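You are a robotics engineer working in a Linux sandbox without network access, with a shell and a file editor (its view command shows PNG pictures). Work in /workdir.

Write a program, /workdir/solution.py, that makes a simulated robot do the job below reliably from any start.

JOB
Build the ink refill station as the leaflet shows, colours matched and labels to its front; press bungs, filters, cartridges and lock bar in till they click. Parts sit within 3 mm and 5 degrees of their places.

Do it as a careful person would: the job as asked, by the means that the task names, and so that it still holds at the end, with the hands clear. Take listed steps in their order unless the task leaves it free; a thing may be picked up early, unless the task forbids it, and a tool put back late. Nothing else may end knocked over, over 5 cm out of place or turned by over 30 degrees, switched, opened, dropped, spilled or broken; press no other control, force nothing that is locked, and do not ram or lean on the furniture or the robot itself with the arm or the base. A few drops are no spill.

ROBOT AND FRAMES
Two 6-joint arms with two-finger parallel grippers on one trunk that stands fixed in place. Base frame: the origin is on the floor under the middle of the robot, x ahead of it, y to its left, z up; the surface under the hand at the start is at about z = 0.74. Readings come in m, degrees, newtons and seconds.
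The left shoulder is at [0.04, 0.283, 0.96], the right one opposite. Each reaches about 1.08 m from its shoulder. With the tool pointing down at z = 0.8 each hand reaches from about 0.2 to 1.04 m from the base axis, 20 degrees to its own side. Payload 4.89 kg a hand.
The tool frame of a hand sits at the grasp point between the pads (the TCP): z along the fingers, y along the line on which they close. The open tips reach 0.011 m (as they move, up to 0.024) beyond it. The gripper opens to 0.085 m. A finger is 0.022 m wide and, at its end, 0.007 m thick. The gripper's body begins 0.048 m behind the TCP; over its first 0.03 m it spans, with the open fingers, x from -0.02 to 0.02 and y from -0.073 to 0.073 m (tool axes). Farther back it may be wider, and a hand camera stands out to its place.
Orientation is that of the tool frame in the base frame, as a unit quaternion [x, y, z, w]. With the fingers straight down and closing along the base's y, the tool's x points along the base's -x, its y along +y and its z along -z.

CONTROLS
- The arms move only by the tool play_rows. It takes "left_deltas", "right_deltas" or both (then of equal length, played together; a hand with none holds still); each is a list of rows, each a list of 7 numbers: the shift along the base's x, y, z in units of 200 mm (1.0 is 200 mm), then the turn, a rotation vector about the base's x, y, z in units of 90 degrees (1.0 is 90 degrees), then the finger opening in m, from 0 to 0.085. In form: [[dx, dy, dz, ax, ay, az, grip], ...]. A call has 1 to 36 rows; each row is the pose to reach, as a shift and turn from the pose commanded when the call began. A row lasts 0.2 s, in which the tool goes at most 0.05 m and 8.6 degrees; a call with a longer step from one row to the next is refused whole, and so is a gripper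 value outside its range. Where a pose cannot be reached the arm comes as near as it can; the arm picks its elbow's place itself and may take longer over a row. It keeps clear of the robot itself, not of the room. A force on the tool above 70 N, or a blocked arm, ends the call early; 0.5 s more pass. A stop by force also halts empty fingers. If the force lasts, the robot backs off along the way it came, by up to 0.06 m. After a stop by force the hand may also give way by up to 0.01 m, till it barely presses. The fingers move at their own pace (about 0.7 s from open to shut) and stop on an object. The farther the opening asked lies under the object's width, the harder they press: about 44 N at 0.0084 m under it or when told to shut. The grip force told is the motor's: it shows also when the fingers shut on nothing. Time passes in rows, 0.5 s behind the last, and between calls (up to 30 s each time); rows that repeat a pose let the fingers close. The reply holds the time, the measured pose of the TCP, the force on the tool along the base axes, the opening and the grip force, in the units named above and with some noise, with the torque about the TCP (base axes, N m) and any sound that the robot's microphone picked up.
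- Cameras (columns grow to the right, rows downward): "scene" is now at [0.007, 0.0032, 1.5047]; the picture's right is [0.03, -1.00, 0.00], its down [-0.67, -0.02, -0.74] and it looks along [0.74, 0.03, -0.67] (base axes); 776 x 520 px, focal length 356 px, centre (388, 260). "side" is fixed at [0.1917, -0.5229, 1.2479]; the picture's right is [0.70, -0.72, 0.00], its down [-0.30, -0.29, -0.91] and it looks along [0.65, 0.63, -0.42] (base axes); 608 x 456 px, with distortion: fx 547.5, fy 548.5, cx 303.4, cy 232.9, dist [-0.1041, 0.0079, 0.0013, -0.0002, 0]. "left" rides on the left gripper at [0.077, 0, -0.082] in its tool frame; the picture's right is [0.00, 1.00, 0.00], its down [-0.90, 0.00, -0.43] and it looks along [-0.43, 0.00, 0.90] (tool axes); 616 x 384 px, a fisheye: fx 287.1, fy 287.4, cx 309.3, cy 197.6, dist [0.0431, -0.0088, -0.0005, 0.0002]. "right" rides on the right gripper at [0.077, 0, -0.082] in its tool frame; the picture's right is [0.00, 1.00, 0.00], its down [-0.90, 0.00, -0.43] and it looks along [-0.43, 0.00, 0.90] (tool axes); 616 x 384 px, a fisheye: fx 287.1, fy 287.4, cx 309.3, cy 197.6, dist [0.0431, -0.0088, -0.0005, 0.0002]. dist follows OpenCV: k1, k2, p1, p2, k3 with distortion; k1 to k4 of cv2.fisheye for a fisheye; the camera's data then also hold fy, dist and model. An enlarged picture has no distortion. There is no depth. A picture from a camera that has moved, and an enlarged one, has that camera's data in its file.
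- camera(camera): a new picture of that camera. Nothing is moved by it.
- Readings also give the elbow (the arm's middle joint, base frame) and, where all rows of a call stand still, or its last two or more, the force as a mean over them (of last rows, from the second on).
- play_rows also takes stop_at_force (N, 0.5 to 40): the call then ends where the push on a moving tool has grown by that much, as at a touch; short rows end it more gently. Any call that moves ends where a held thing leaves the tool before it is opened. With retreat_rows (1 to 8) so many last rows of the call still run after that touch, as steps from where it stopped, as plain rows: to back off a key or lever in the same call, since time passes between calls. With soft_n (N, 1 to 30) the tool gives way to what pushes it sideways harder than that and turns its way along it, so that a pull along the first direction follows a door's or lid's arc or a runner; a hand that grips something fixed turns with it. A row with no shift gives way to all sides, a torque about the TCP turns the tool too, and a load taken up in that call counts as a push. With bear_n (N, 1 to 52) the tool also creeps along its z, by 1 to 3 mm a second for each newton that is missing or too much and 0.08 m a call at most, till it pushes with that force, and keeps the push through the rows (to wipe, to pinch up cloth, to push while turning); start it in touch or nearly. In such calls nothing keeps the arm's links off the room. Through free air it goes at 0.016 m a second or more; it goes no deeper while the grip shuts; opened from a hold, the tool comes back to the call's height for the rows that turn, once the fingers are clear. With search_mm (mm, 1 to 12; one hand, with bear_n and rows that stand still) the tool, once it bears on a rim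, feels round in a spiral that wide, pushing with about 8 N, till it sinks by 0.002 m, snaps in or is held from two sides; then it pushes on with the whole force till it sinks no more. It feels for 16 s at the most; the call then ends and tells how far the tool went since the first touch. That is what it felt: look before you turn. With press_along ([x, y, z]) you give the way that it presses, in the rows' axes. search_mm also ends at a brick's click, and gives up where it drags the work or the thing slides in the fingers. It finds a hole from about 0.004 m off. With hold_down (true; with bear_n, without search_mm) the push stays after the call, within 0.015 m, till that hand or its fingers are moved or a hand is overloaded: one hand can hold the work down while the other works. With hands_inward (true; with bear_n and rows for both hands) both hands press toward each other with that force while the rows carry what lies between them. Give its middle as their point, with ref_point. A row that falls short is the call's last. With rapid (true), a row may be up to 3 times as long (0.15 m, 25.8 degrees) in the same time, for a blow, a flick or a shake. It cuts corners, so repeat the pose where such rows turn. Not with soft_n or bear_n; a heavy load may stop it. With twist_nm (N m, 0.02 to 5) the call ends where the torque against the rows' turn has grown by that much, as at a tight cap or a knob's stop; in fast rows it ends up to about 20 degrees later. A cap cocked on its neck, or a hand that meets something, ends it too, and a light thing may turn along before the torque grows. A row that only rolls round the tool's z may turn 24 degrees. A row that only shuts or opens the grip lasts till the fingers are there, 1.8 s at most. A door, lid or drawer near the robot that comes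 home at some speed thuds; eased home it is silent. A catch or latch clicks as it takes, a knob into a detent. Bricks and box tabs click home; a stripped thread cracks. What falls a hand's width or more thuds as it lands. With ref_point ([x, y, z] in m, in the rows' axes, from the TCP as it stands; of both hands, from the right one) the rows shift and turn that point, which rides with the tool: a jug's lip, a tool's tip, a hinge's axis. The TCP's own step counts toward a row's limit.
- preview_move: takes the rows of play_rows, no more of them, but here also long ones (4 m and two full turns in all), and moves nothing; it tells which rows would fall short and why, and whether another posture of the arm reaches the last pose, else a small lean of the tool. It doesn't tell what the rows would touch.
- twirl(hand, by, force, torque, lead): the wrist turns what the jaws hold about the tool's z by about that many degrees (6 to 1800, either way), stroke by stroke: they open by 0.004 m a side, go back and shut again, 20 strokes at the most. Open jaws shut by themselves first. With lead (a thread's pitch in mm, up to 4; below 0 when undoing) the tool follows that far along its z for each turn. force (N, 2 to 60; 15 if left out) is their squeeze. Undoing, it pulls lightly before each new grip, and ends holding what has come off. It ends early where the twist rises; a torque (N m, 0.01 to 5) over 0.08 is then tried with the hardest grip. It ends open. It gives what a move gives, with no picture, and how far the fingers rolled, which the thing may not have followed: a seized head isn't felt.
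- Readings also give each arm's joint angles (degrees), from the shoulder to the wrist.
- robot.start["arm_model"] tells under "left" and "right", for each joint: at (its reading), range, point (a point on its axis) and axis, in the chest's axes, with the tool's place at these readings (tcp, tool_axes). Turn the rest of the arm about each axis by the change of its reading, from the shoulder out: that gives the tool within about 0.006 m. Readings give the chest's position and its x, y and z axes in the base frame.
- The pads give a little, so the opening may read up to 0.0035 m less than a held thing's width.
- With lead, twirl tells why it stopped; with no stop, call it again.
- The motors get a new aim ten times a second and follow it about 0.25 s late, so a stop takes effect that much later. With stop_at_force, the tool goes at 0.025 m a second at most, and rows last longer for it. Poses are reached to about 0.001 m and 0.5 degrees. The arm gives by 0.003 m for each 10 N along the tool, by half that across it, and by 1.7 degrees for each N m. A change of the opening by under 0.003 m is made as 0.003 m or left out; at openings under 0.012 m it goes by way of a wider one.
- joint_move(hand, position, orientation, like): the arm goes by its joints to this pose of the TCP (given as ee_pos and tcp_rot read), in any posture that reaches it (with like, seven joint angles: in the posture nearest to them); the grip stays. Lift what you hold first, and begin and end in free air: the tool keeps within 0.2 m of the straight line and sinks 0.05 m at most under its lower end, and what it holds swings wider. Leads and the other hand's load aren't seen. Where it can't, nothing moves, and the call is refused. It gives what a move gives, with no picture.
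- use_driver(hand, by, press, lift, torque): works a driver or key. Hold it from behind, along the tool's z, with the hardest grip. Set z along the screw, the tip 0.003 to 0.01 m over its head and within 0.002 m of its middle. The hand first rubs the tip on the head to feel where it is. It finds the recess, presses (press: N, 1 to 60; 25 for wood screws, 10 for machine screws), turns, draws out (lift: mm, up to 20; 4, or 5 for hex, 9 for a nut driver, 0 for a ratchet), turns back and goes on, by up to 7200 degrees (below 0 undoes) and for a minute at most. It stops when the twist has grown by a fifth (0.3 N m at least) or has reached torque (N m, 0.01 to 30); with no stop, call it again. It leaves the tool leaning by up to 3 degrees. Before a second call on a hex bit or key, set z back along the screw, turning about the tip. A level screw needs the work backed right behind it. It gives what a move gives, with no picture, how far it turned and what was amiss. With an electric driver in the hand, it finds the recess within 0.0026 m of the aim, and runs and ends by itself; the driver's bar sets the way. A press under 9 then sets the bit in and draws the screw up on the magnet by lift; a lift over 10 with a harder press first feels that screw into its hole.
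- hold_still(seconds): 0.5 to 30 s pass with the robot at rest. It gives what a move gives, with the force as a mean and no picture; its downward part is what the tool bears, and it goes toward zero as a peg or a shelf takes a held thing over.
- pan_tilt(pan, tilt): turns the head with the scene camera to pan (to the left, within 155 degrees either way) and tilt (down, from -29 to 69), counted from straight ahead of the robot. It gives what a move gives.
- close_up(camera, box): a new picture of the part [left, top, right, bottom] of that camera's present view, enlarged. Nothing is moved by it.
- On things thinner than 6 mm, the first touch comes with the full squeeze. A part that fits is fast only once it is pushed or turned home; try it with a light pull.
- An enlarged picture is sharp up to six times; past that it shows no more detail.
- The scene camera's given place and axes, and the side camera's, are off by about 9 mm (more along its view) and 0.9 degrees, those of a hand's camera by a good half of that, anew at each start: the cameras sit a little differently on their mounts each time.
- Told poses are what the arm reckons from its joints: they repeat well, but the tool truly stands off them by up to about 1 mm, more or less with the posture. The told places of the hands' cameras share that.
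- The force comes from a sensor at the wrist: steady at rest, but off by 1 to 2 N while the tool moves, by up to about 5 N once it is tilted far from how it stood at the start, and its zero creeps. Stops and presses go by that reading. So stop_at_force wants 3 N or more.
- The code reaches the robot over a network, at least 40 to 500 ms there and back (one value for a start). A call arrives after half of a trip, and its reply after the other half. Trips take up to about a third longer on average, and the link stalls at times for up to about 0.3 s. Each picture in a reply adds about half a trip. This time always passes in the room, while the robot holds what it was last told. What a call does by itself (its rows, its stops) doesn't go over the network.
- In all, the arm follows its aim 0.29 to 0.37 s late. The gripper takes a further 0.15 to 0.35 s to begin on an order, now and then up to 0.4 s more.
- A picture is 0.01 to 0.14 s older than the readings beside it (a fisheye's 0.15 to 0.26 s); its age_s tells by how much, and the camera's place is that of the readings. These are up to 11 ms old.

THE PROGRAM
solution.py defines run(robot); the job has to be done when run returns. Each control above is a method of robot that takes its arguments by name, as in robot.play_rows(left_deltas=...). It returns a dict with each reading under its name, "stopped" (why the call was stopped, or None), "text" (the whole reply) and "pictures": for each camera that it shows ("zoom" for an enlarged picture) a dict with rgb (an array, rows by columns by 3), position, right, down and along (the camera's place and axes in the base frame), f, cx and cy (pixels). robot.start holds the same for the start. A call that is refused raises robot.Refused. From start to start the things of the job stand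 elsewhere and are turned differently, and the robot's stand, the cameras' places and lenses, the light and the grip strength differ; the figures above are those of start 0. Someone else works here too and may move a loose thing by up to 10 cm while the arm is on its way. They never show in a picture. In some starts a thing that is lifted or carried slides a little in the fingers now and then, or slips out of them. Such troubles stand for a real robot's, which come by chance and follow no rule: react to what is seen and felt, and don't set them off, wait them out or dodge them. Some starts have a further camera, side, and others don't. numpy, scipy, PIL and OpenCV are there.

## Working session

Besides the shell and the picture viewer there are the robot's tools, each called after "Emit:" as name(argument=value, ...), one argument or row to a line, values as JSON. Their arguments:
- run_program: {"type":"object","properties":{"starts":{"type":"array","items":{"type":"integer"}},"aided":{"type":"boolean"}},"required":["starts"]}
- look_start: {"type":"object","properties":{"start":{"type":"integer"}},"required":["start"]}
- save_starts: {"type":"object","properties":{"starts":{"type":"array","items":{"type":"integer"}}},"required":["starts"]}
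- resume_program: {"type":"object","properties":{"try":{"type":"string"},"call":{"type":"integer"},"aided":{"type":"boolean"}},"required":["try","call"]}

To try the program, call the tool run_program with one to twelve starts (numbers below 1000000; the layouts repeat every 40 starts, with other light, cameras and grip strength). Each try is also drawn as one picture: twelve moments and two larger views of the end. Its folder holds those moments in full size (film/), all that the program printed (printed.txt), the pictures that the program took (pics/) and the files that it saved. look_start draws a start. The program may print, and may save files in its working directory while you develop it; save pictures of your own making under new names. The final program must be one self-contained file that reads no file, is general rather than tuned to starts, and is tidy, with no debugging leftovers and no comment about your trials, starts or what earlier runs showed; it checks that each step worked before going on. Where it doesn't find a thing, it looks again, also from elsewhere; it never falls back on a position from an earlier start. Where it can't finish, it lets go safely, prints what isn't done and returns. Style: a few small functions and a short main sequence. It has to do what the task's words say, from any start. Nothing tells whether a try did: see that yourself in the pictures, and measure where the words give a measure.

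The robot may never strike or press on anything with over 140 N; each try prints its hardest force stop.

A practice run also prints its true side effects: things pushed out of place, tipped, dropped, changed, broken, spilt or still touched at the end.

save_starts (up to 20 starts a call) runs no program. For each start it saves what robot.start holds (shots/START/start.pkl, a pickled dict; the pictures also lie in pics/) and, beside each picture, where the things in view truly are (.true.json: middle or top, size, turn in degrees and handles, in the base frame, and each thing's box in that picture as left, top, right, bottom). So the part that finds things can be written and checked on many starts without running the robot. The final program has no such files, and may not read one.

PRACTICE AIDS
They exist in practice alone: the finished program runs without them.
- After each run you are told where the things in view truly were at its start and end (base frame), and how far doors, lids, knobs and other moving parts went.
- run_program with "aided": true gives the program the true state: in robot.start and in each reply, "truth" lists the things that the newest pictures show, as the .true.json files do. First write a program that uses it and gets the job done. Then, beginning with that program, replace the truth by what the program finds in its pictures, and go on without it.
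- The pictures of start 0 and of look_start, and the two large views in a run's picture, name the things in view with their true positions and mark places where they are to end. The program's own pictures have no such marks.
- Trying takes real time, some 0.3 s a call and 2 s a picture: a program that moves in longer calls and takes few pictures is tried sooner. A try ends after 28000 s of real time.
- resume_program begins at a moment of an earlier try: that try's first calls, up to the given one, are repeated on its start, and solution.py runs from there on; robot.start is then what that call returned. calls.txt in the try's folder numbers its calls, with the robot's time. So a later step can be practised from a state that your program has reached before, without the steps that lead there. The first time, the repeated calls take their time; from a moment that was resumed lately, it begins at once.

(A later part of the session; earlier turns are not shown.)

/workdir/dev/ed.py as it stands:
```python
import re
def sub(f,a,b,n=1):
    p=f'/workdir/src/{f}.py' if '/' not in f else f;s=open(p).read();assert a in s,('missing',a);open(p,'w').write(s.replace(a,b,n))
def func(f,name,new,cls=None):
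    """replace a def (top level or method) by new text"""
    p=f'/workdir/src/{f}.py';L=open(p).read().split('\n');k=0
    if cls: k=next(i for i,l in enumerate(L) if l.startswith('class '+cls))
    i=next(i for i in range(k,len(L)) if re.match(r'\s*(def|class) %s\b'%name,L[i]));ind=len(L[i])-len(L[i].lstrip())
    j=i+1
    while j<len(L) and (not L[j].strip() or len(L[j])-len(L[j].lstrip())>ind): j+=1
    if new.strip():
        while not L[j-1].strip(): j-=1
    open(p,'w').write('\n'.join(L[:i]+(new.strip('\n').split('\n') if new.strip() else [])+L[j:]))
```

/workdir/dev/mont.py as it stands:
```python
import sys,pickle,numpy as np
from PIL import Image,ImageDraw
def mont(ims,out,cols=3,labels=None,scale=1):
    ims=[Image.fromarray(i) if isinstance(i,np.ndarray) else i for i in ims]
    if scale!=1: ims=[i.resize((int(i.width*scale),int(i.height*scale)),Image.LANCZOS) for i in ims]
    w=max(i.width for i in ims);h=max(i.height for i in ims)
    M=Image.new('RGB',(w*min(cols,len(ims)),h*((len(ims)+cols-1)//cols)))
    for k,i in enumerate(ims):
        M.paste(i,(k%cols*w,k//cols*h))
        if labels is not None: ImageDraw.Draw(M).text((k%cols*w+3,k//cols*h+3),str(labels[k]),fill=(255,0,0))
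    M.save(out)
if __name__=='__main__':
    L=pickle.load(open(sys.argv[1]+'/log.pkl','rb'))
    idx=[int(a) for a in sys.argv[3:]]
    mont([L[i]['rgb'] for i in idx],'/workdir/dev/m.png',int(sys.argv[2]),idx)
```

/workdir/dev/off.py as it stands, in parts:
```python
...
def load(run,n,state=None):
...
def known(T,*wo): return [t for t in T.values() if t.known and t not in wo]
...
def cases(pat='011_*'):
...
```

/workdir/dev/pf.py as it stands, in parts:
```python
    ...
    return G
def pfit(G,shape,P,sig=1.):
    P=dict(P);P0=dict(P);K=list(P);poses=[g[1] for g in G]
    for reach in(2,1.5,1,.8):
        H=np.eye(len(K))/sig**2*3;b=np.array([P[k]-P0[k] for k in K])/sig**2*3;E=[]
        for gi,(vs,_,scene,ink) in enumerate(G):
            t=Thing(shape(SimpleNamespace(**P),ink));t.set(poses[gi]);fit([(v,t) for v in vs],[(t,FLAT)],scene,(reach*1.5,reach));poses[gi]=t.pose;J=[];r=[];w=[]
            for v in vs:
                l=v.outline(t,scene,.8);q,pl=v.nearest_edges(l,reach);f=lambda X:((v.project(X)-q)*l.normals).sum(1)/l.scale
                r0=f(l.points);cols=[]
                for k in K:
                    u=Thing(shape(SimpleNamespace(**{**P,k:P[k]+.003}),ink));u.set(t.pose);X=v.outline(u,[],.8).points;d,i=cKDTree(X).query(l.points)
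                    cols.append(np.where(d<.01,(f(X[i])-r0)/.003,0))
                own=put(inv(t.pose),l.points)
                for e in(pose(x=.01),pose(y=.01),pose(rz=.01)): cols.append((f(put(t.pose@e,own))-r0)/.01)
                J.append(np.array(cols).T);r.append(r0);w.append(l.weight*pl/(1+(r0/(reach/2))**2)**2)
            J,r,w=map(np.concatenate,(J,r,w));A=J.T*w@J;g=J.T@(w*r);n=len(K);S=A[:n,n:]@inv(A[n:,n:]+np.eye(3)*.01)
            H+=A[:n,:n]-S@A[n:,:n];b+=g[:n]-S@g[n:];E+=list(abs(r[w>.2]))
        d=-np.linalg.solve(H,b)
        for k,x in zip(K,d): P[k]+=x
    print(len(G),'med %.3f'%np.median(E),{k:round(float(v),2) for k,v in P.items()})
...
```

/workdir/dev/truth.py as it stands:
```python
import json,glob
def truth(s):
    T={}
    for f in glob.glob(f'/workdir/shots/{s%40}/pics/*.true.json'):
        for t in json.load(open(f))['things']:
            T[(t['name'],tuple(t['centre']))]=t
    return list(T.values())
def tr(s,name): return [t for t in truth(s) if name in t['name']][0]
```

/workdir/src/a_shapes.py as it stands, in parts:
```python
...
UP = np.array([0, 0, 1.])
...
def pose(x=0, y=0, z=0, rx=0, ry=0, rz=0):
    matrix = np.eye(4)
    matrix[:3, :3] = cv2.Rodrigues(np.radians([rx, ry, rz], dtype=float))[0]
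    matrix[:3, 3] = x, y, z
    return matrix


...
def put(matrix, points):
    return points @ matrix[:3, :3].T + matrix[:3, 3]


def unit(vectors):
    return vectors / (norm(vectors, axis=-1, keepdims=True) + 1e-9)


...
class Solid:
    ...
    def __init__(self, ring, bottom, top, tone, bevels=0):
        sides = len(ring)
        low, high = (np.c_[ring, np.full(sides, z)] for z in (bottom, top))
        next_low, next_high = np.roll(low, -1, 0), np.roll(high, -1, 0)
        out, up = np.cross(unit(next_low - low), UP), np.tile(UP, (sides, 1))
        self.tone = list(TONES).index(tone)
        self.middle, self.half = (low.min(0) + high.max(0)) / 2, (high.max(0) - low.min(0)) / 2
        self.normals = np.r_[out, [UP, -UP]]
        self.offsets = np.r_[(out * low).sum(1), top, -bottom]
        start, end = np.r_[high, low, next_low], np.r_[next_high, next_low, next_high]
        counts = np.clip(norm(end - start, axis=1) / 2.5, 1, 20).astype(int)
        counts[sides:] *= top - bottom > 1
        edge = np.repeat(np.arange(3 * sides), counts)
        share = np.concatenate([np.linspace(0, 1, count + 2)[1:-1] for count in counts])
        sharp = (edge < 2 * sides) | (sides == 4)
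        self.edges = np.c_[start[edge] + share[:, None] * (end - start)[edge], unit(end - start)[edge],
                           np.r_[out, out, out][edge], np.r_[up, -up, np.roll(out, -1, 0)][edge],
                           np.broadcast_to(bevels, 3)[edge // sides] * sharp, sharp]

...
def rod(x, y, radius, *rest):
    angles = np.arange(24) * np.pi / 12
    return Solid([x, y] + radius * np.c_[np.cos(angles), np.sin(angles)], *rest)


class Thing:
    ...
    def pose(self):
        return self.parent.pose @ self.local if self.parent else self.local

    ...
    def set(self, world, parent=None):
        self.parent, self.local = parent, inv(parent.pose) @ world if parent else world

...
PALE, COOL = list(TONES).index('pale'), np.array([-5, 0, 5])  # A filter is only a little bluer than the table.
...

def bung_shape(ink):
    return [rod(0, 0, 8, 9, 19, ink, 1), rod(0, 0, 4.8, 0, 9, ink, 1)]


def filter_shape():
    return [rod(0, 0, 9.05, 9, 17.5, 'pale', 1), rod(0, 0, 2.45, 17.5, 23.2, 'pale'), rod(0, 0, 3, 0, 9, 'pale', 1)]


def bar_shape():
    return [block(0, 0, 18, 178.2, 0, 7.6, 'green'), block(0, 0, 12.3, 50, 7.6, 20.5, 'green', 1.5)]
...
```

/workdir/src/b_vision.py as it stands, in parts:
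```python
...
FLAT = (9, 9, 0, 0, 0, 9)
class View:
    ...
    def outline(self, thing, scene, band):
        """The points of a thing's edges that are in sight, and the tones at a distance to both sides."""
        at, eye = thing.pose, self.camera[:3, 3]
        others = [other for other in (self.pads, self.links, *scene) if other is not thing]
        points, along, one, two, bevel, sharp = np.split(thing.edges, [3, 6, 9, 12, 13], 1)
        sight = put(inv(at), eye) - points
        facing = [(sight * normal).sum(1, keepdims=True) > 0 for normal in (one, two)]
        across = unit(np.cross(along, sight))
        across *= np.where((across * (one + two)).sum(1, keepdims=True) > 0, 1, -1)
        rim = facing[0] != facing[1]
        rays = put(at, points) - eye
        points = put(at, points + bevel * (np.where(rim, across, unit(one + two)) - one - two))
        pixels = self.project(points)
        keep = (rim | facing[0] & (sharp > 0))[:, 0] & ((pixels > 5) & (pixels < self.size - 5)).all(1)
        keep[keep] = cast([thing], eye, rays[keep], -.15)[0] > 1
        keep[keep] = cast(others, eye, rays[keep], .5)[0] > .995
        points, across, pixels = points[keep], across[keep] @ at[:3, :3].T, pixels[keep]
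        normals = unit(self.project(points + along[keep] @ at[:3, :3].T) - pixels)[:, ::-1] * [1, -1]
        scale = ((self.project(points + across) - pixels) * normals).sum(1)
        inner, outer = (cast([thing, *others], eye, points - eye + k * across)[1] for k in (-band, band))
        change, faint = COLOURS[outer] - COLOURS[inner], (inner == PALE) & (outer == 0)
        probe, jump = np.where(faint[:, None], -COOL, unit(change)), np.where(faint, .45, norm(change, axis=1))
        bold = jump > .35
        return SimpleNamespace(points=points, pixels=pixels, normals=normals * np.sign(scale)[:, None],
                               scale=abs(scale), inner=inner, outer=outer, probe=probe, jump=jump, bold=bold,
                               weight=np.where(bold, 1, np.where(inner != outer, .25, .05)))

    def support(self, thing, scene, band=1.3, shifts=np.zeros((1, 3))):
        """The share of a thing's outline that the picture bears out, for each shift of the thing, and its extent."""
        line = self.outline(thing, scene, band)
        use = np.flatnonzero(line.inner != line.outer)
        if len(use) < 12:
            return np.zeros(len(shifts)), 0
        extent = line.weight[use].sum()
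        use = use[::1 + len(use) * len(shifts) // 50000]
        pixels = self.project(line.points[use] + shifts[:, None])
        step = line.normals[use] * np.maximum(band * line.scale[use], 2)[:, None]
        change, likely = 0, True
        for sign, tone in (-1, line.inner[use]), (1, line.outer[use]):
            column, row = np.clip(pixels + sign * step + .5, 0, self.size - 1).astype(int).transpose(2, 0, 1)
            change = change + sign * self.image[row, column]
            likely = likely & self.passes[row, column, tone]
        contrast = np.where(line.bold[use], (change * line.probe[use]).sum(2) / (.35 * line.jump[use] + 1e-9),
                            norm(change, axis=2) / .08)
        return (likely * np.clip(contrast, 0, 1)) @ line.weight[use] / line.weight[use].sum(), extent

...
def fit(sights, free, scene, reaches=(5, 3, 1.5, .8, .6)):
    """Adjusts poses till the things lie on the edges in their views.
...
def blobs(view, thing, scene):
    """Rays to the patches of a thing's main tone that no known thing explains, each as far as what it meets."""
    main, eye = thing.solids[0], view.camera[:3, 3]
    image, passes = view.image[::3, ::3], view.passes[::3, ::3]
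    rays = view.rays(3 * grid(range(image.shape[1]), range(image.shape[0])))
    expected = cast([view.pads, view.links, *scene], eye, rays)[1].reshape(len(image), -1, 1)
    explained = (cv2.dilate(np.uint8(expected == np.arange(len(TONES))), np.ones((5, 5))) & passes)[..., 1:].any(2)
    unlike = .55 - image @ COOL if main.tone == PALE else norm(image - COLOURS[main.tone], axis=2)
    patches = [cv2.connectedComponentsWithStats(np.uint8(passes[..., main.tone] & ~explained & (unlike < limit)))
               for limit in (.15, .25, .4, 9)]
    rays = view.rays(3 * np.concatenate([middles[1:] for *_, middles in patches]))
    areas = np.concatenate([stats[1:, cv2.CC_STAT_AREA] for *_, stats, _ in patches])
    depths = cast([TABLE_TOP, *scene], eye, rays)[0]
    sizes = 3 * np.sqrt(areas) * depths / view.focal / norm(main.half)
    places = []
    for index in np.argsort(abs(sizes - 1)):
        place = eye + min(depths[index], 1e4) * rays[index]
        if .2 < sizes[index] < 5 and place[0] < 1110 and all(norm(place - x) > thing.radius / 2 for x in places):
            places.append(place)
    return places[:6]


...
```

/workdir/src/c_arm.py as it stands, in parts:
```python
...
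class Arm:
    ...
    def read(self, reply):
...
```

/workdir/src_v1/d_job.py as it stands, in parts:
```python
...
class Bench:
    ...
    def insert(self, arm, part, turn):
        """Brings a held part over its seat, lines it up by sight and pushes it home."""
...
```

View /workdir/dev/m.png

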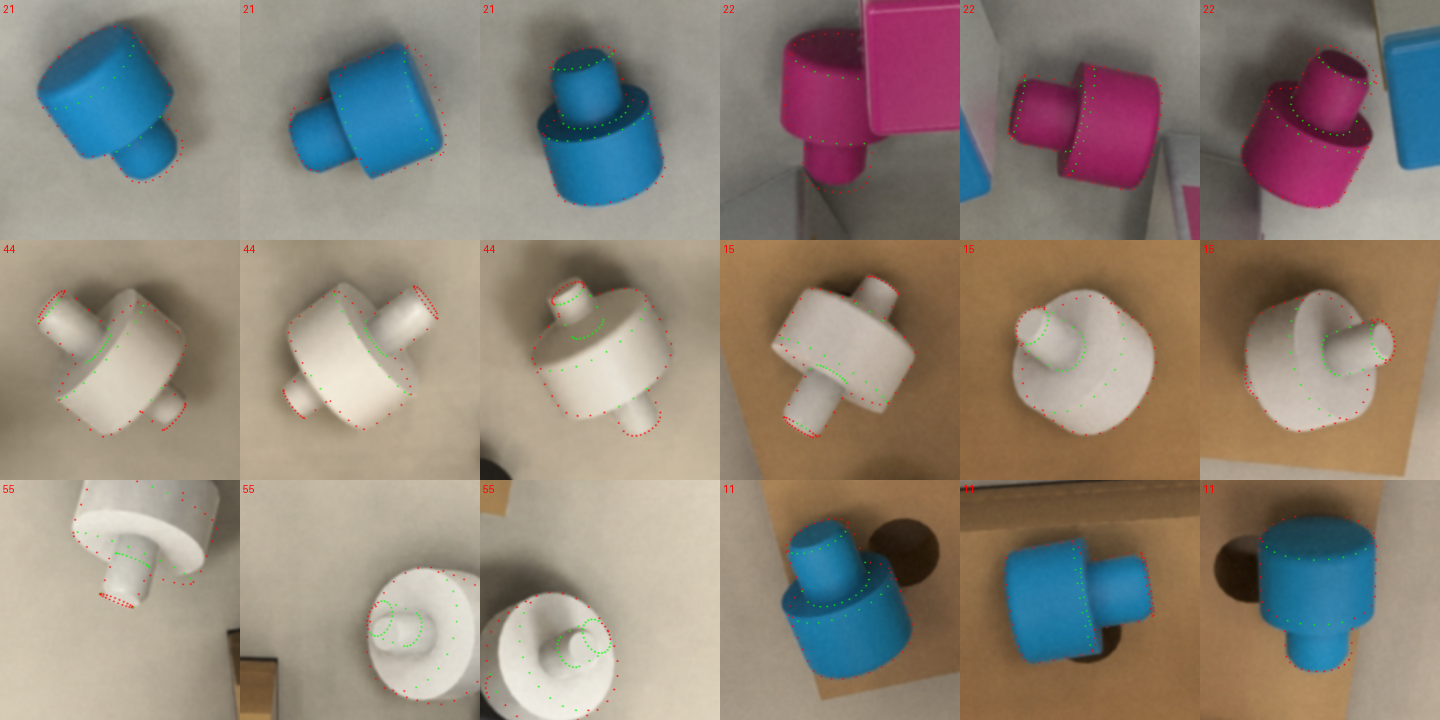

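```bash
cd /workdir && python3 - <<'E'
import sys;sys.path.insert(0,'dev')
from ed import *
sub('a_shapes',"norm(end - start, axis=1) / 2.5, 1, 20)","norm(end - start, axis=1) / (2.5 if sides == 4 else 1), 1, 20)")
f='/workdir/dev/pf.py'
sub(f,"def pfit(G,shape,P,sig=1.):","def pfit(G,shape,P,sig=1.,FLAT=FLAT):")
sub(f,"for e in(pose(x=.01),pose(y=.01),pose(rz=.01)): cols.append((f(put(t.pose@e,own))-r0)/.01)","for e in np.eye(6)[np.array(FLAT)>0]: cols.append((f(put(pose(*t.centre)@pose(*e*.01)@pose(*-t.centre)@t.pose,own))-r0)/.01)")
sub(f,"np.eye(3)*.01","np.eye(len(A)-n)*.01")
E
cat > dev/t2.py <<'E'
__name__='x'
exec(open('/workdir/dev/pf.py').read())
C=cases();F=pickle.load(open('dev/found.pkl','rb'))
def G(idx):
    out=[]
    for i in idx:
        c=C[i];vs=[load(c.run,n) for n in c.close];T=vs[0][1];p=T[c.name];p.set(F[i]);z=F[i][:3,2]
        d=c.tilt-np.degrees(np.arccos(z[2]));R=pose(0,0,0,*unit(np.cross(UP,z))*d)
        out.append(([v for v,_ in vs],pose(*p.centre)@R@pose(*-p.centre)@F[i],known(T,p),c.name.split()[0]))
    return out
S=(9,9,9,0,0,9)
pfit(G([3,11,12,13,22,23,30,32,33]),lambda p,ink:[rod(0,0,p.R,p.z1,19,ink,(p.b1,p.b2,0)),rod(0,0,p.r,p.z0,p.z1,ink,(0,p.b3,0))],dict(R=8,z1=9,b1=1,b2=.3,r=4.4,z0=0,b3=2),FLAT=S)
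pfit(G([6,15,25,34,36,44,45,46]),lambda p,ink:[rod(0,0,p.R,9,p.z2,'pale',(p.b1,p.b2,0)),rod(0,0,p.r1,p.z2,p.z3,'pale',(p.b4,0,0)),rod(0,0,p.r,p.z0,9,'pale',(0,p.b3,0))],dict(R=9,z2=17.5,z3=23,b1=1,b2=.3,r=3,r1=2.5,z0=0,b3=2,b4=.5),FLAT=S)
E
python3 dev/t2.py; python3 -c "
import json,glob;f=glob.glob('shots/0/pics/*right.true.json')[0];print({t['name']:(t['size'],t['foot_top_z']) for t in json.load(open(f))['things'] if 'bung' in t['name'] or 'filt' in t['name']})"
```

```text
9 med 0.095 {'R': 8.0, 'z1': 8.13, 'b1': 1.25, 'b2': -0.34, 'r': 4.45, 'z0': -0.17, 'b3': 1.71}
8 med 0.110 {'R': 9.09, 'z2': 17.93, 'z3': 23.69, 'b1': 0.61, 'b2': -0.24, 'r': 2.97, 'r1': 2.74, 'z0': 0.5, 'b3': 2.08, 'b4': 0.26}
{'black rubber bung': ([0.016, 0.016, 0.019], [0.749, 0.768]), 'white air filter': ([0.018, 0.018, 0.023], [0.749, 0.772]), 'cyan rubber bung': ([0.016, 0.016, 0.019], [0.749, 0.768]), 'magenta rubber bung': ([0.016, 0.016, 0.019], [0.749, 0.768]), 'yellow rubber bung': ([0.016, 0.016, 0.019], [0.749, 0.768])}
```

```bash
cd /workdir && python3 - <<'E'
import sys;sys.path.insert(0,'dev')
from ed import *
func('a_shapes','bung_shape','''
def bung_shape(ink):
    return [rod(0, 0, 8, 8.2, 19, ink, (1.2, 0, 0)), rod(0, 0, 4.45, 0, 8.2, ink, (0, 1.7, 0))]
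''')
func('a_shapes','filter_shape','''
def filter_shape():
    return [rod(0, 0, 9.05, 8.4, 17.4, 'pale', (.7, 0, 0)), rod(0, 0, 2.6, 17.4, 23.1, 'pale'),
            rod(0, 0, 3, 0, 8.4, 'pale', (0, 2, 0))]
''')
sub('b_vision',"""        bold = jump > .35
""","""        bold, plain = jump > .35, (inner != outer) | (inner == PALE)
""")
sub('b_vision',"np.where(inner != outer, .25, .05)","np.where(plain, .25, .05)")
sub('b_vision',"np.flatnonzero(line.inner != line.outer)","np.flatnonzero(line.weight > .1)")
sub('b_vision',"""    for index in np.argsort(abs(sizes - 1)):""","""    for index in np.argsort(abs(sizes - 1) + np.repeat([0, .1, .2, .6], [count - 1 for count, *_ in patches])):""")
E
python3 dev/t3.py 5 14 16 24 26 35 53 6 15 25 34 36 44 45 46 54 0 3 11 23 30 32 40 50
```

```text
5 filter of the  blob 0/6 err [ 0.44  0.04 -0.28] tilt 0 +0.2 sup [0.93 1.   0.91] 32s
14 filter of the  blob 0/6 err [-0.26  0.72  0.03] tilt 0 +0.3 sup [0.94 0.99 0.85] 32s
16 filter of the  blob 0/6 err [ 0.04  0.15 -0.08] tilt 0 +1.4 sup [0.96 1.   0.88] 26s
24 filter of the  blob 1/6 err [-0.28  0.17 -0.17] tilt 0 +0.4 sup [0.92 0.97 0.82] 25s
26 filter of the  blob 3/6 err [-0.17  0.09 -0.3 ] tilt 0 +0.4 sup [0.95 1.   0.85] 25s
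35 filter of the  blob 0/6 err [-0.   -0.55  2.16] tilt 0 +179.6 sup [0.95 0.99 0.98] 25s
53 filter of the  blob 0/6 err [-1.01  0.24  2.43] tilt 0 +178.9 sup [0.93 0.98 0.84] 26s
6 filter of the  blob 0/6 err [ 0.04 -0.02 -0.15] tilt 135 +0.4 sup [0.97 0.98 0.95] 10s
15 filter of the  blob 0/6 err [ 0.06  0.07 -0.16] tilt 116 +1.1 sup [0.96 0.97 0.97] 26s
25 filter of the  blob 1/6 err [ 0.45  0.08 -0.29] tilt 50 -0.6 sup [0.91 0.99 0.85] 10s
34 filter of the  blob 0/6 err [-0.65 -1.15 -0.22] tilt 0 +0.6 sup [0.88 1.   0.95] 23s
36 filter of the  blob 0/6 err [-0.28 -0.62  0.05] tilt 0 +0.4 sup [0.97 1.   0.94] 23s
44 filter of the  blob 1/6 err [-1.05  0.18 -0.42] tilt 91 -0.0 sup [0.94 0.97 0.73] 8s
45 filter of the  blob 0/6 err [-0.24  0.31  0.17] tilt 91 -1.5 sup [0.97 0.98 0.78] 7s
46 filter of the  blob 3/6 err [-0.77  0.94 -0.05] tilt 135 +0.6 sup [0.96 0.87 0.88] 27s
54 filter of the  blob 1/6 err [-0.73  1.07  0.01] tilt 135 +1.4 sup [0.98 1.   0.9 ] 7s
0 black bung     blob 0/6 err [-0.19 -0.09 -0.21] tilt 0 +1.3 sup [0.99 0.99 0.98] 23s
3 yellow bung    blob 0/1 err [ 0.35 -0.31 -0.44] tilt 92 -1.5 sup [0.97 0.99 0.98] 8s
11 cyan bung      blob 0/6 err [ 0.07  0.54 -1.01] tilt 92 -0.4 sup [0.84 0.92 0.8 ] 27s
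23 yellow bung    blob 0/2 err [ 0.36  0.21 -0.58] tilt 92 -1.2 sup [0.91 0.97 0.88] 8s
30 black bung     blob 2/6 err [-0.43 -0.28 -0.5 ] tilt 92 +0.5 sup [1.   0.96 0.96] 9s
32 magenta bung   blob 0/3 err [-0.25 -0.26 -0.39] tilt 92 +1.7 sup [0.97 0.99 0.92] 8s
40 black bung     blob 3/6 err [-0.55  0.62 -0.8 ] tilt 91 +1.0 sup [0.9  0.89 0.76] 8s
50 black bung     blob 0/6 err [ 0.01  0.76 -0.02] tilt 92 -1.1 sup [0.99 0.85 0.74] 26s
```

```bash
cd /workdir && cat > dev/t2.py <<'E'
exec(open('/workdir/dev/off.py').read())
C=cases();F=pickle.load(open('dev/found.pkl','rb'))
for i in 5,14,16,24,26,35,53,6,15,25,34,36,44,45,46,54:
    c=C[i];vs=[load(c.run,n) for n in c.close];T=vs[0][1];p=T[c.name];vs=[v for v,_ in vs];sc=known(T,p);o=[]
    fl=pose(z=25.8,rx=180);P=[F[i],F[i]@fl]
    if i in(35,53):P=P[::-1]
    for Q in P:
        p.set(Q);fit([(v,p) for v in vs],[(p,(9,)*6)],sc,(2,1,1));r=np.array([[float(np.ravel(x)[0]) for x in v.support(p,sc,b)] for b in (1,.6) for v in vs]).reshape(2,3,2)
        o.append('%.2f %.2f /%d'%(*((r[...,0]*r[...,1]).sum(1)/r[...,1].sum(1)),r[0,:,1].sum()))
    print(i,c.tilt,*o,sep='   ')
E
python3 dev/t2.py
```

```text
5   0   0.94 0.93 /260   0.97 0.95 /206
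14   0   0.93 0.91 /258   0.93 0.90 /226
16   0   0.94 0.86 /255   0.96 0.86 /211
24   0   0.90 0.81 /257   0.94 0.85 /217
26   0   0.92 0.89 /256   0.96 0.88 /196
35   0   0.96 0.94 /257   0.96 0.96 /218
53   0   0.92 0.83 /255   0.94 0.90 /222
6   135   0.97 0.95 /274   0.95 0.91 /271
15   116   0.94 0.92 /310   0.79 0.73 /321
25   50   0.89 0.87 /299   0.84 0.81 /303
34   0   0.94 0.94 /256   0.95 0.93 /262
36   0   0.97 0.94 /257   0.96 0.95 /261
44   91   0.87 0.80 /343   0.80 0.68 /337
45   91   0.90 0.84 /348   0.78 0.72 /350
46   135   0.90 0.88 /299   0.81 0.80 /298
54   135   0.96 0.93 /194   0.93 0.89 /185
```

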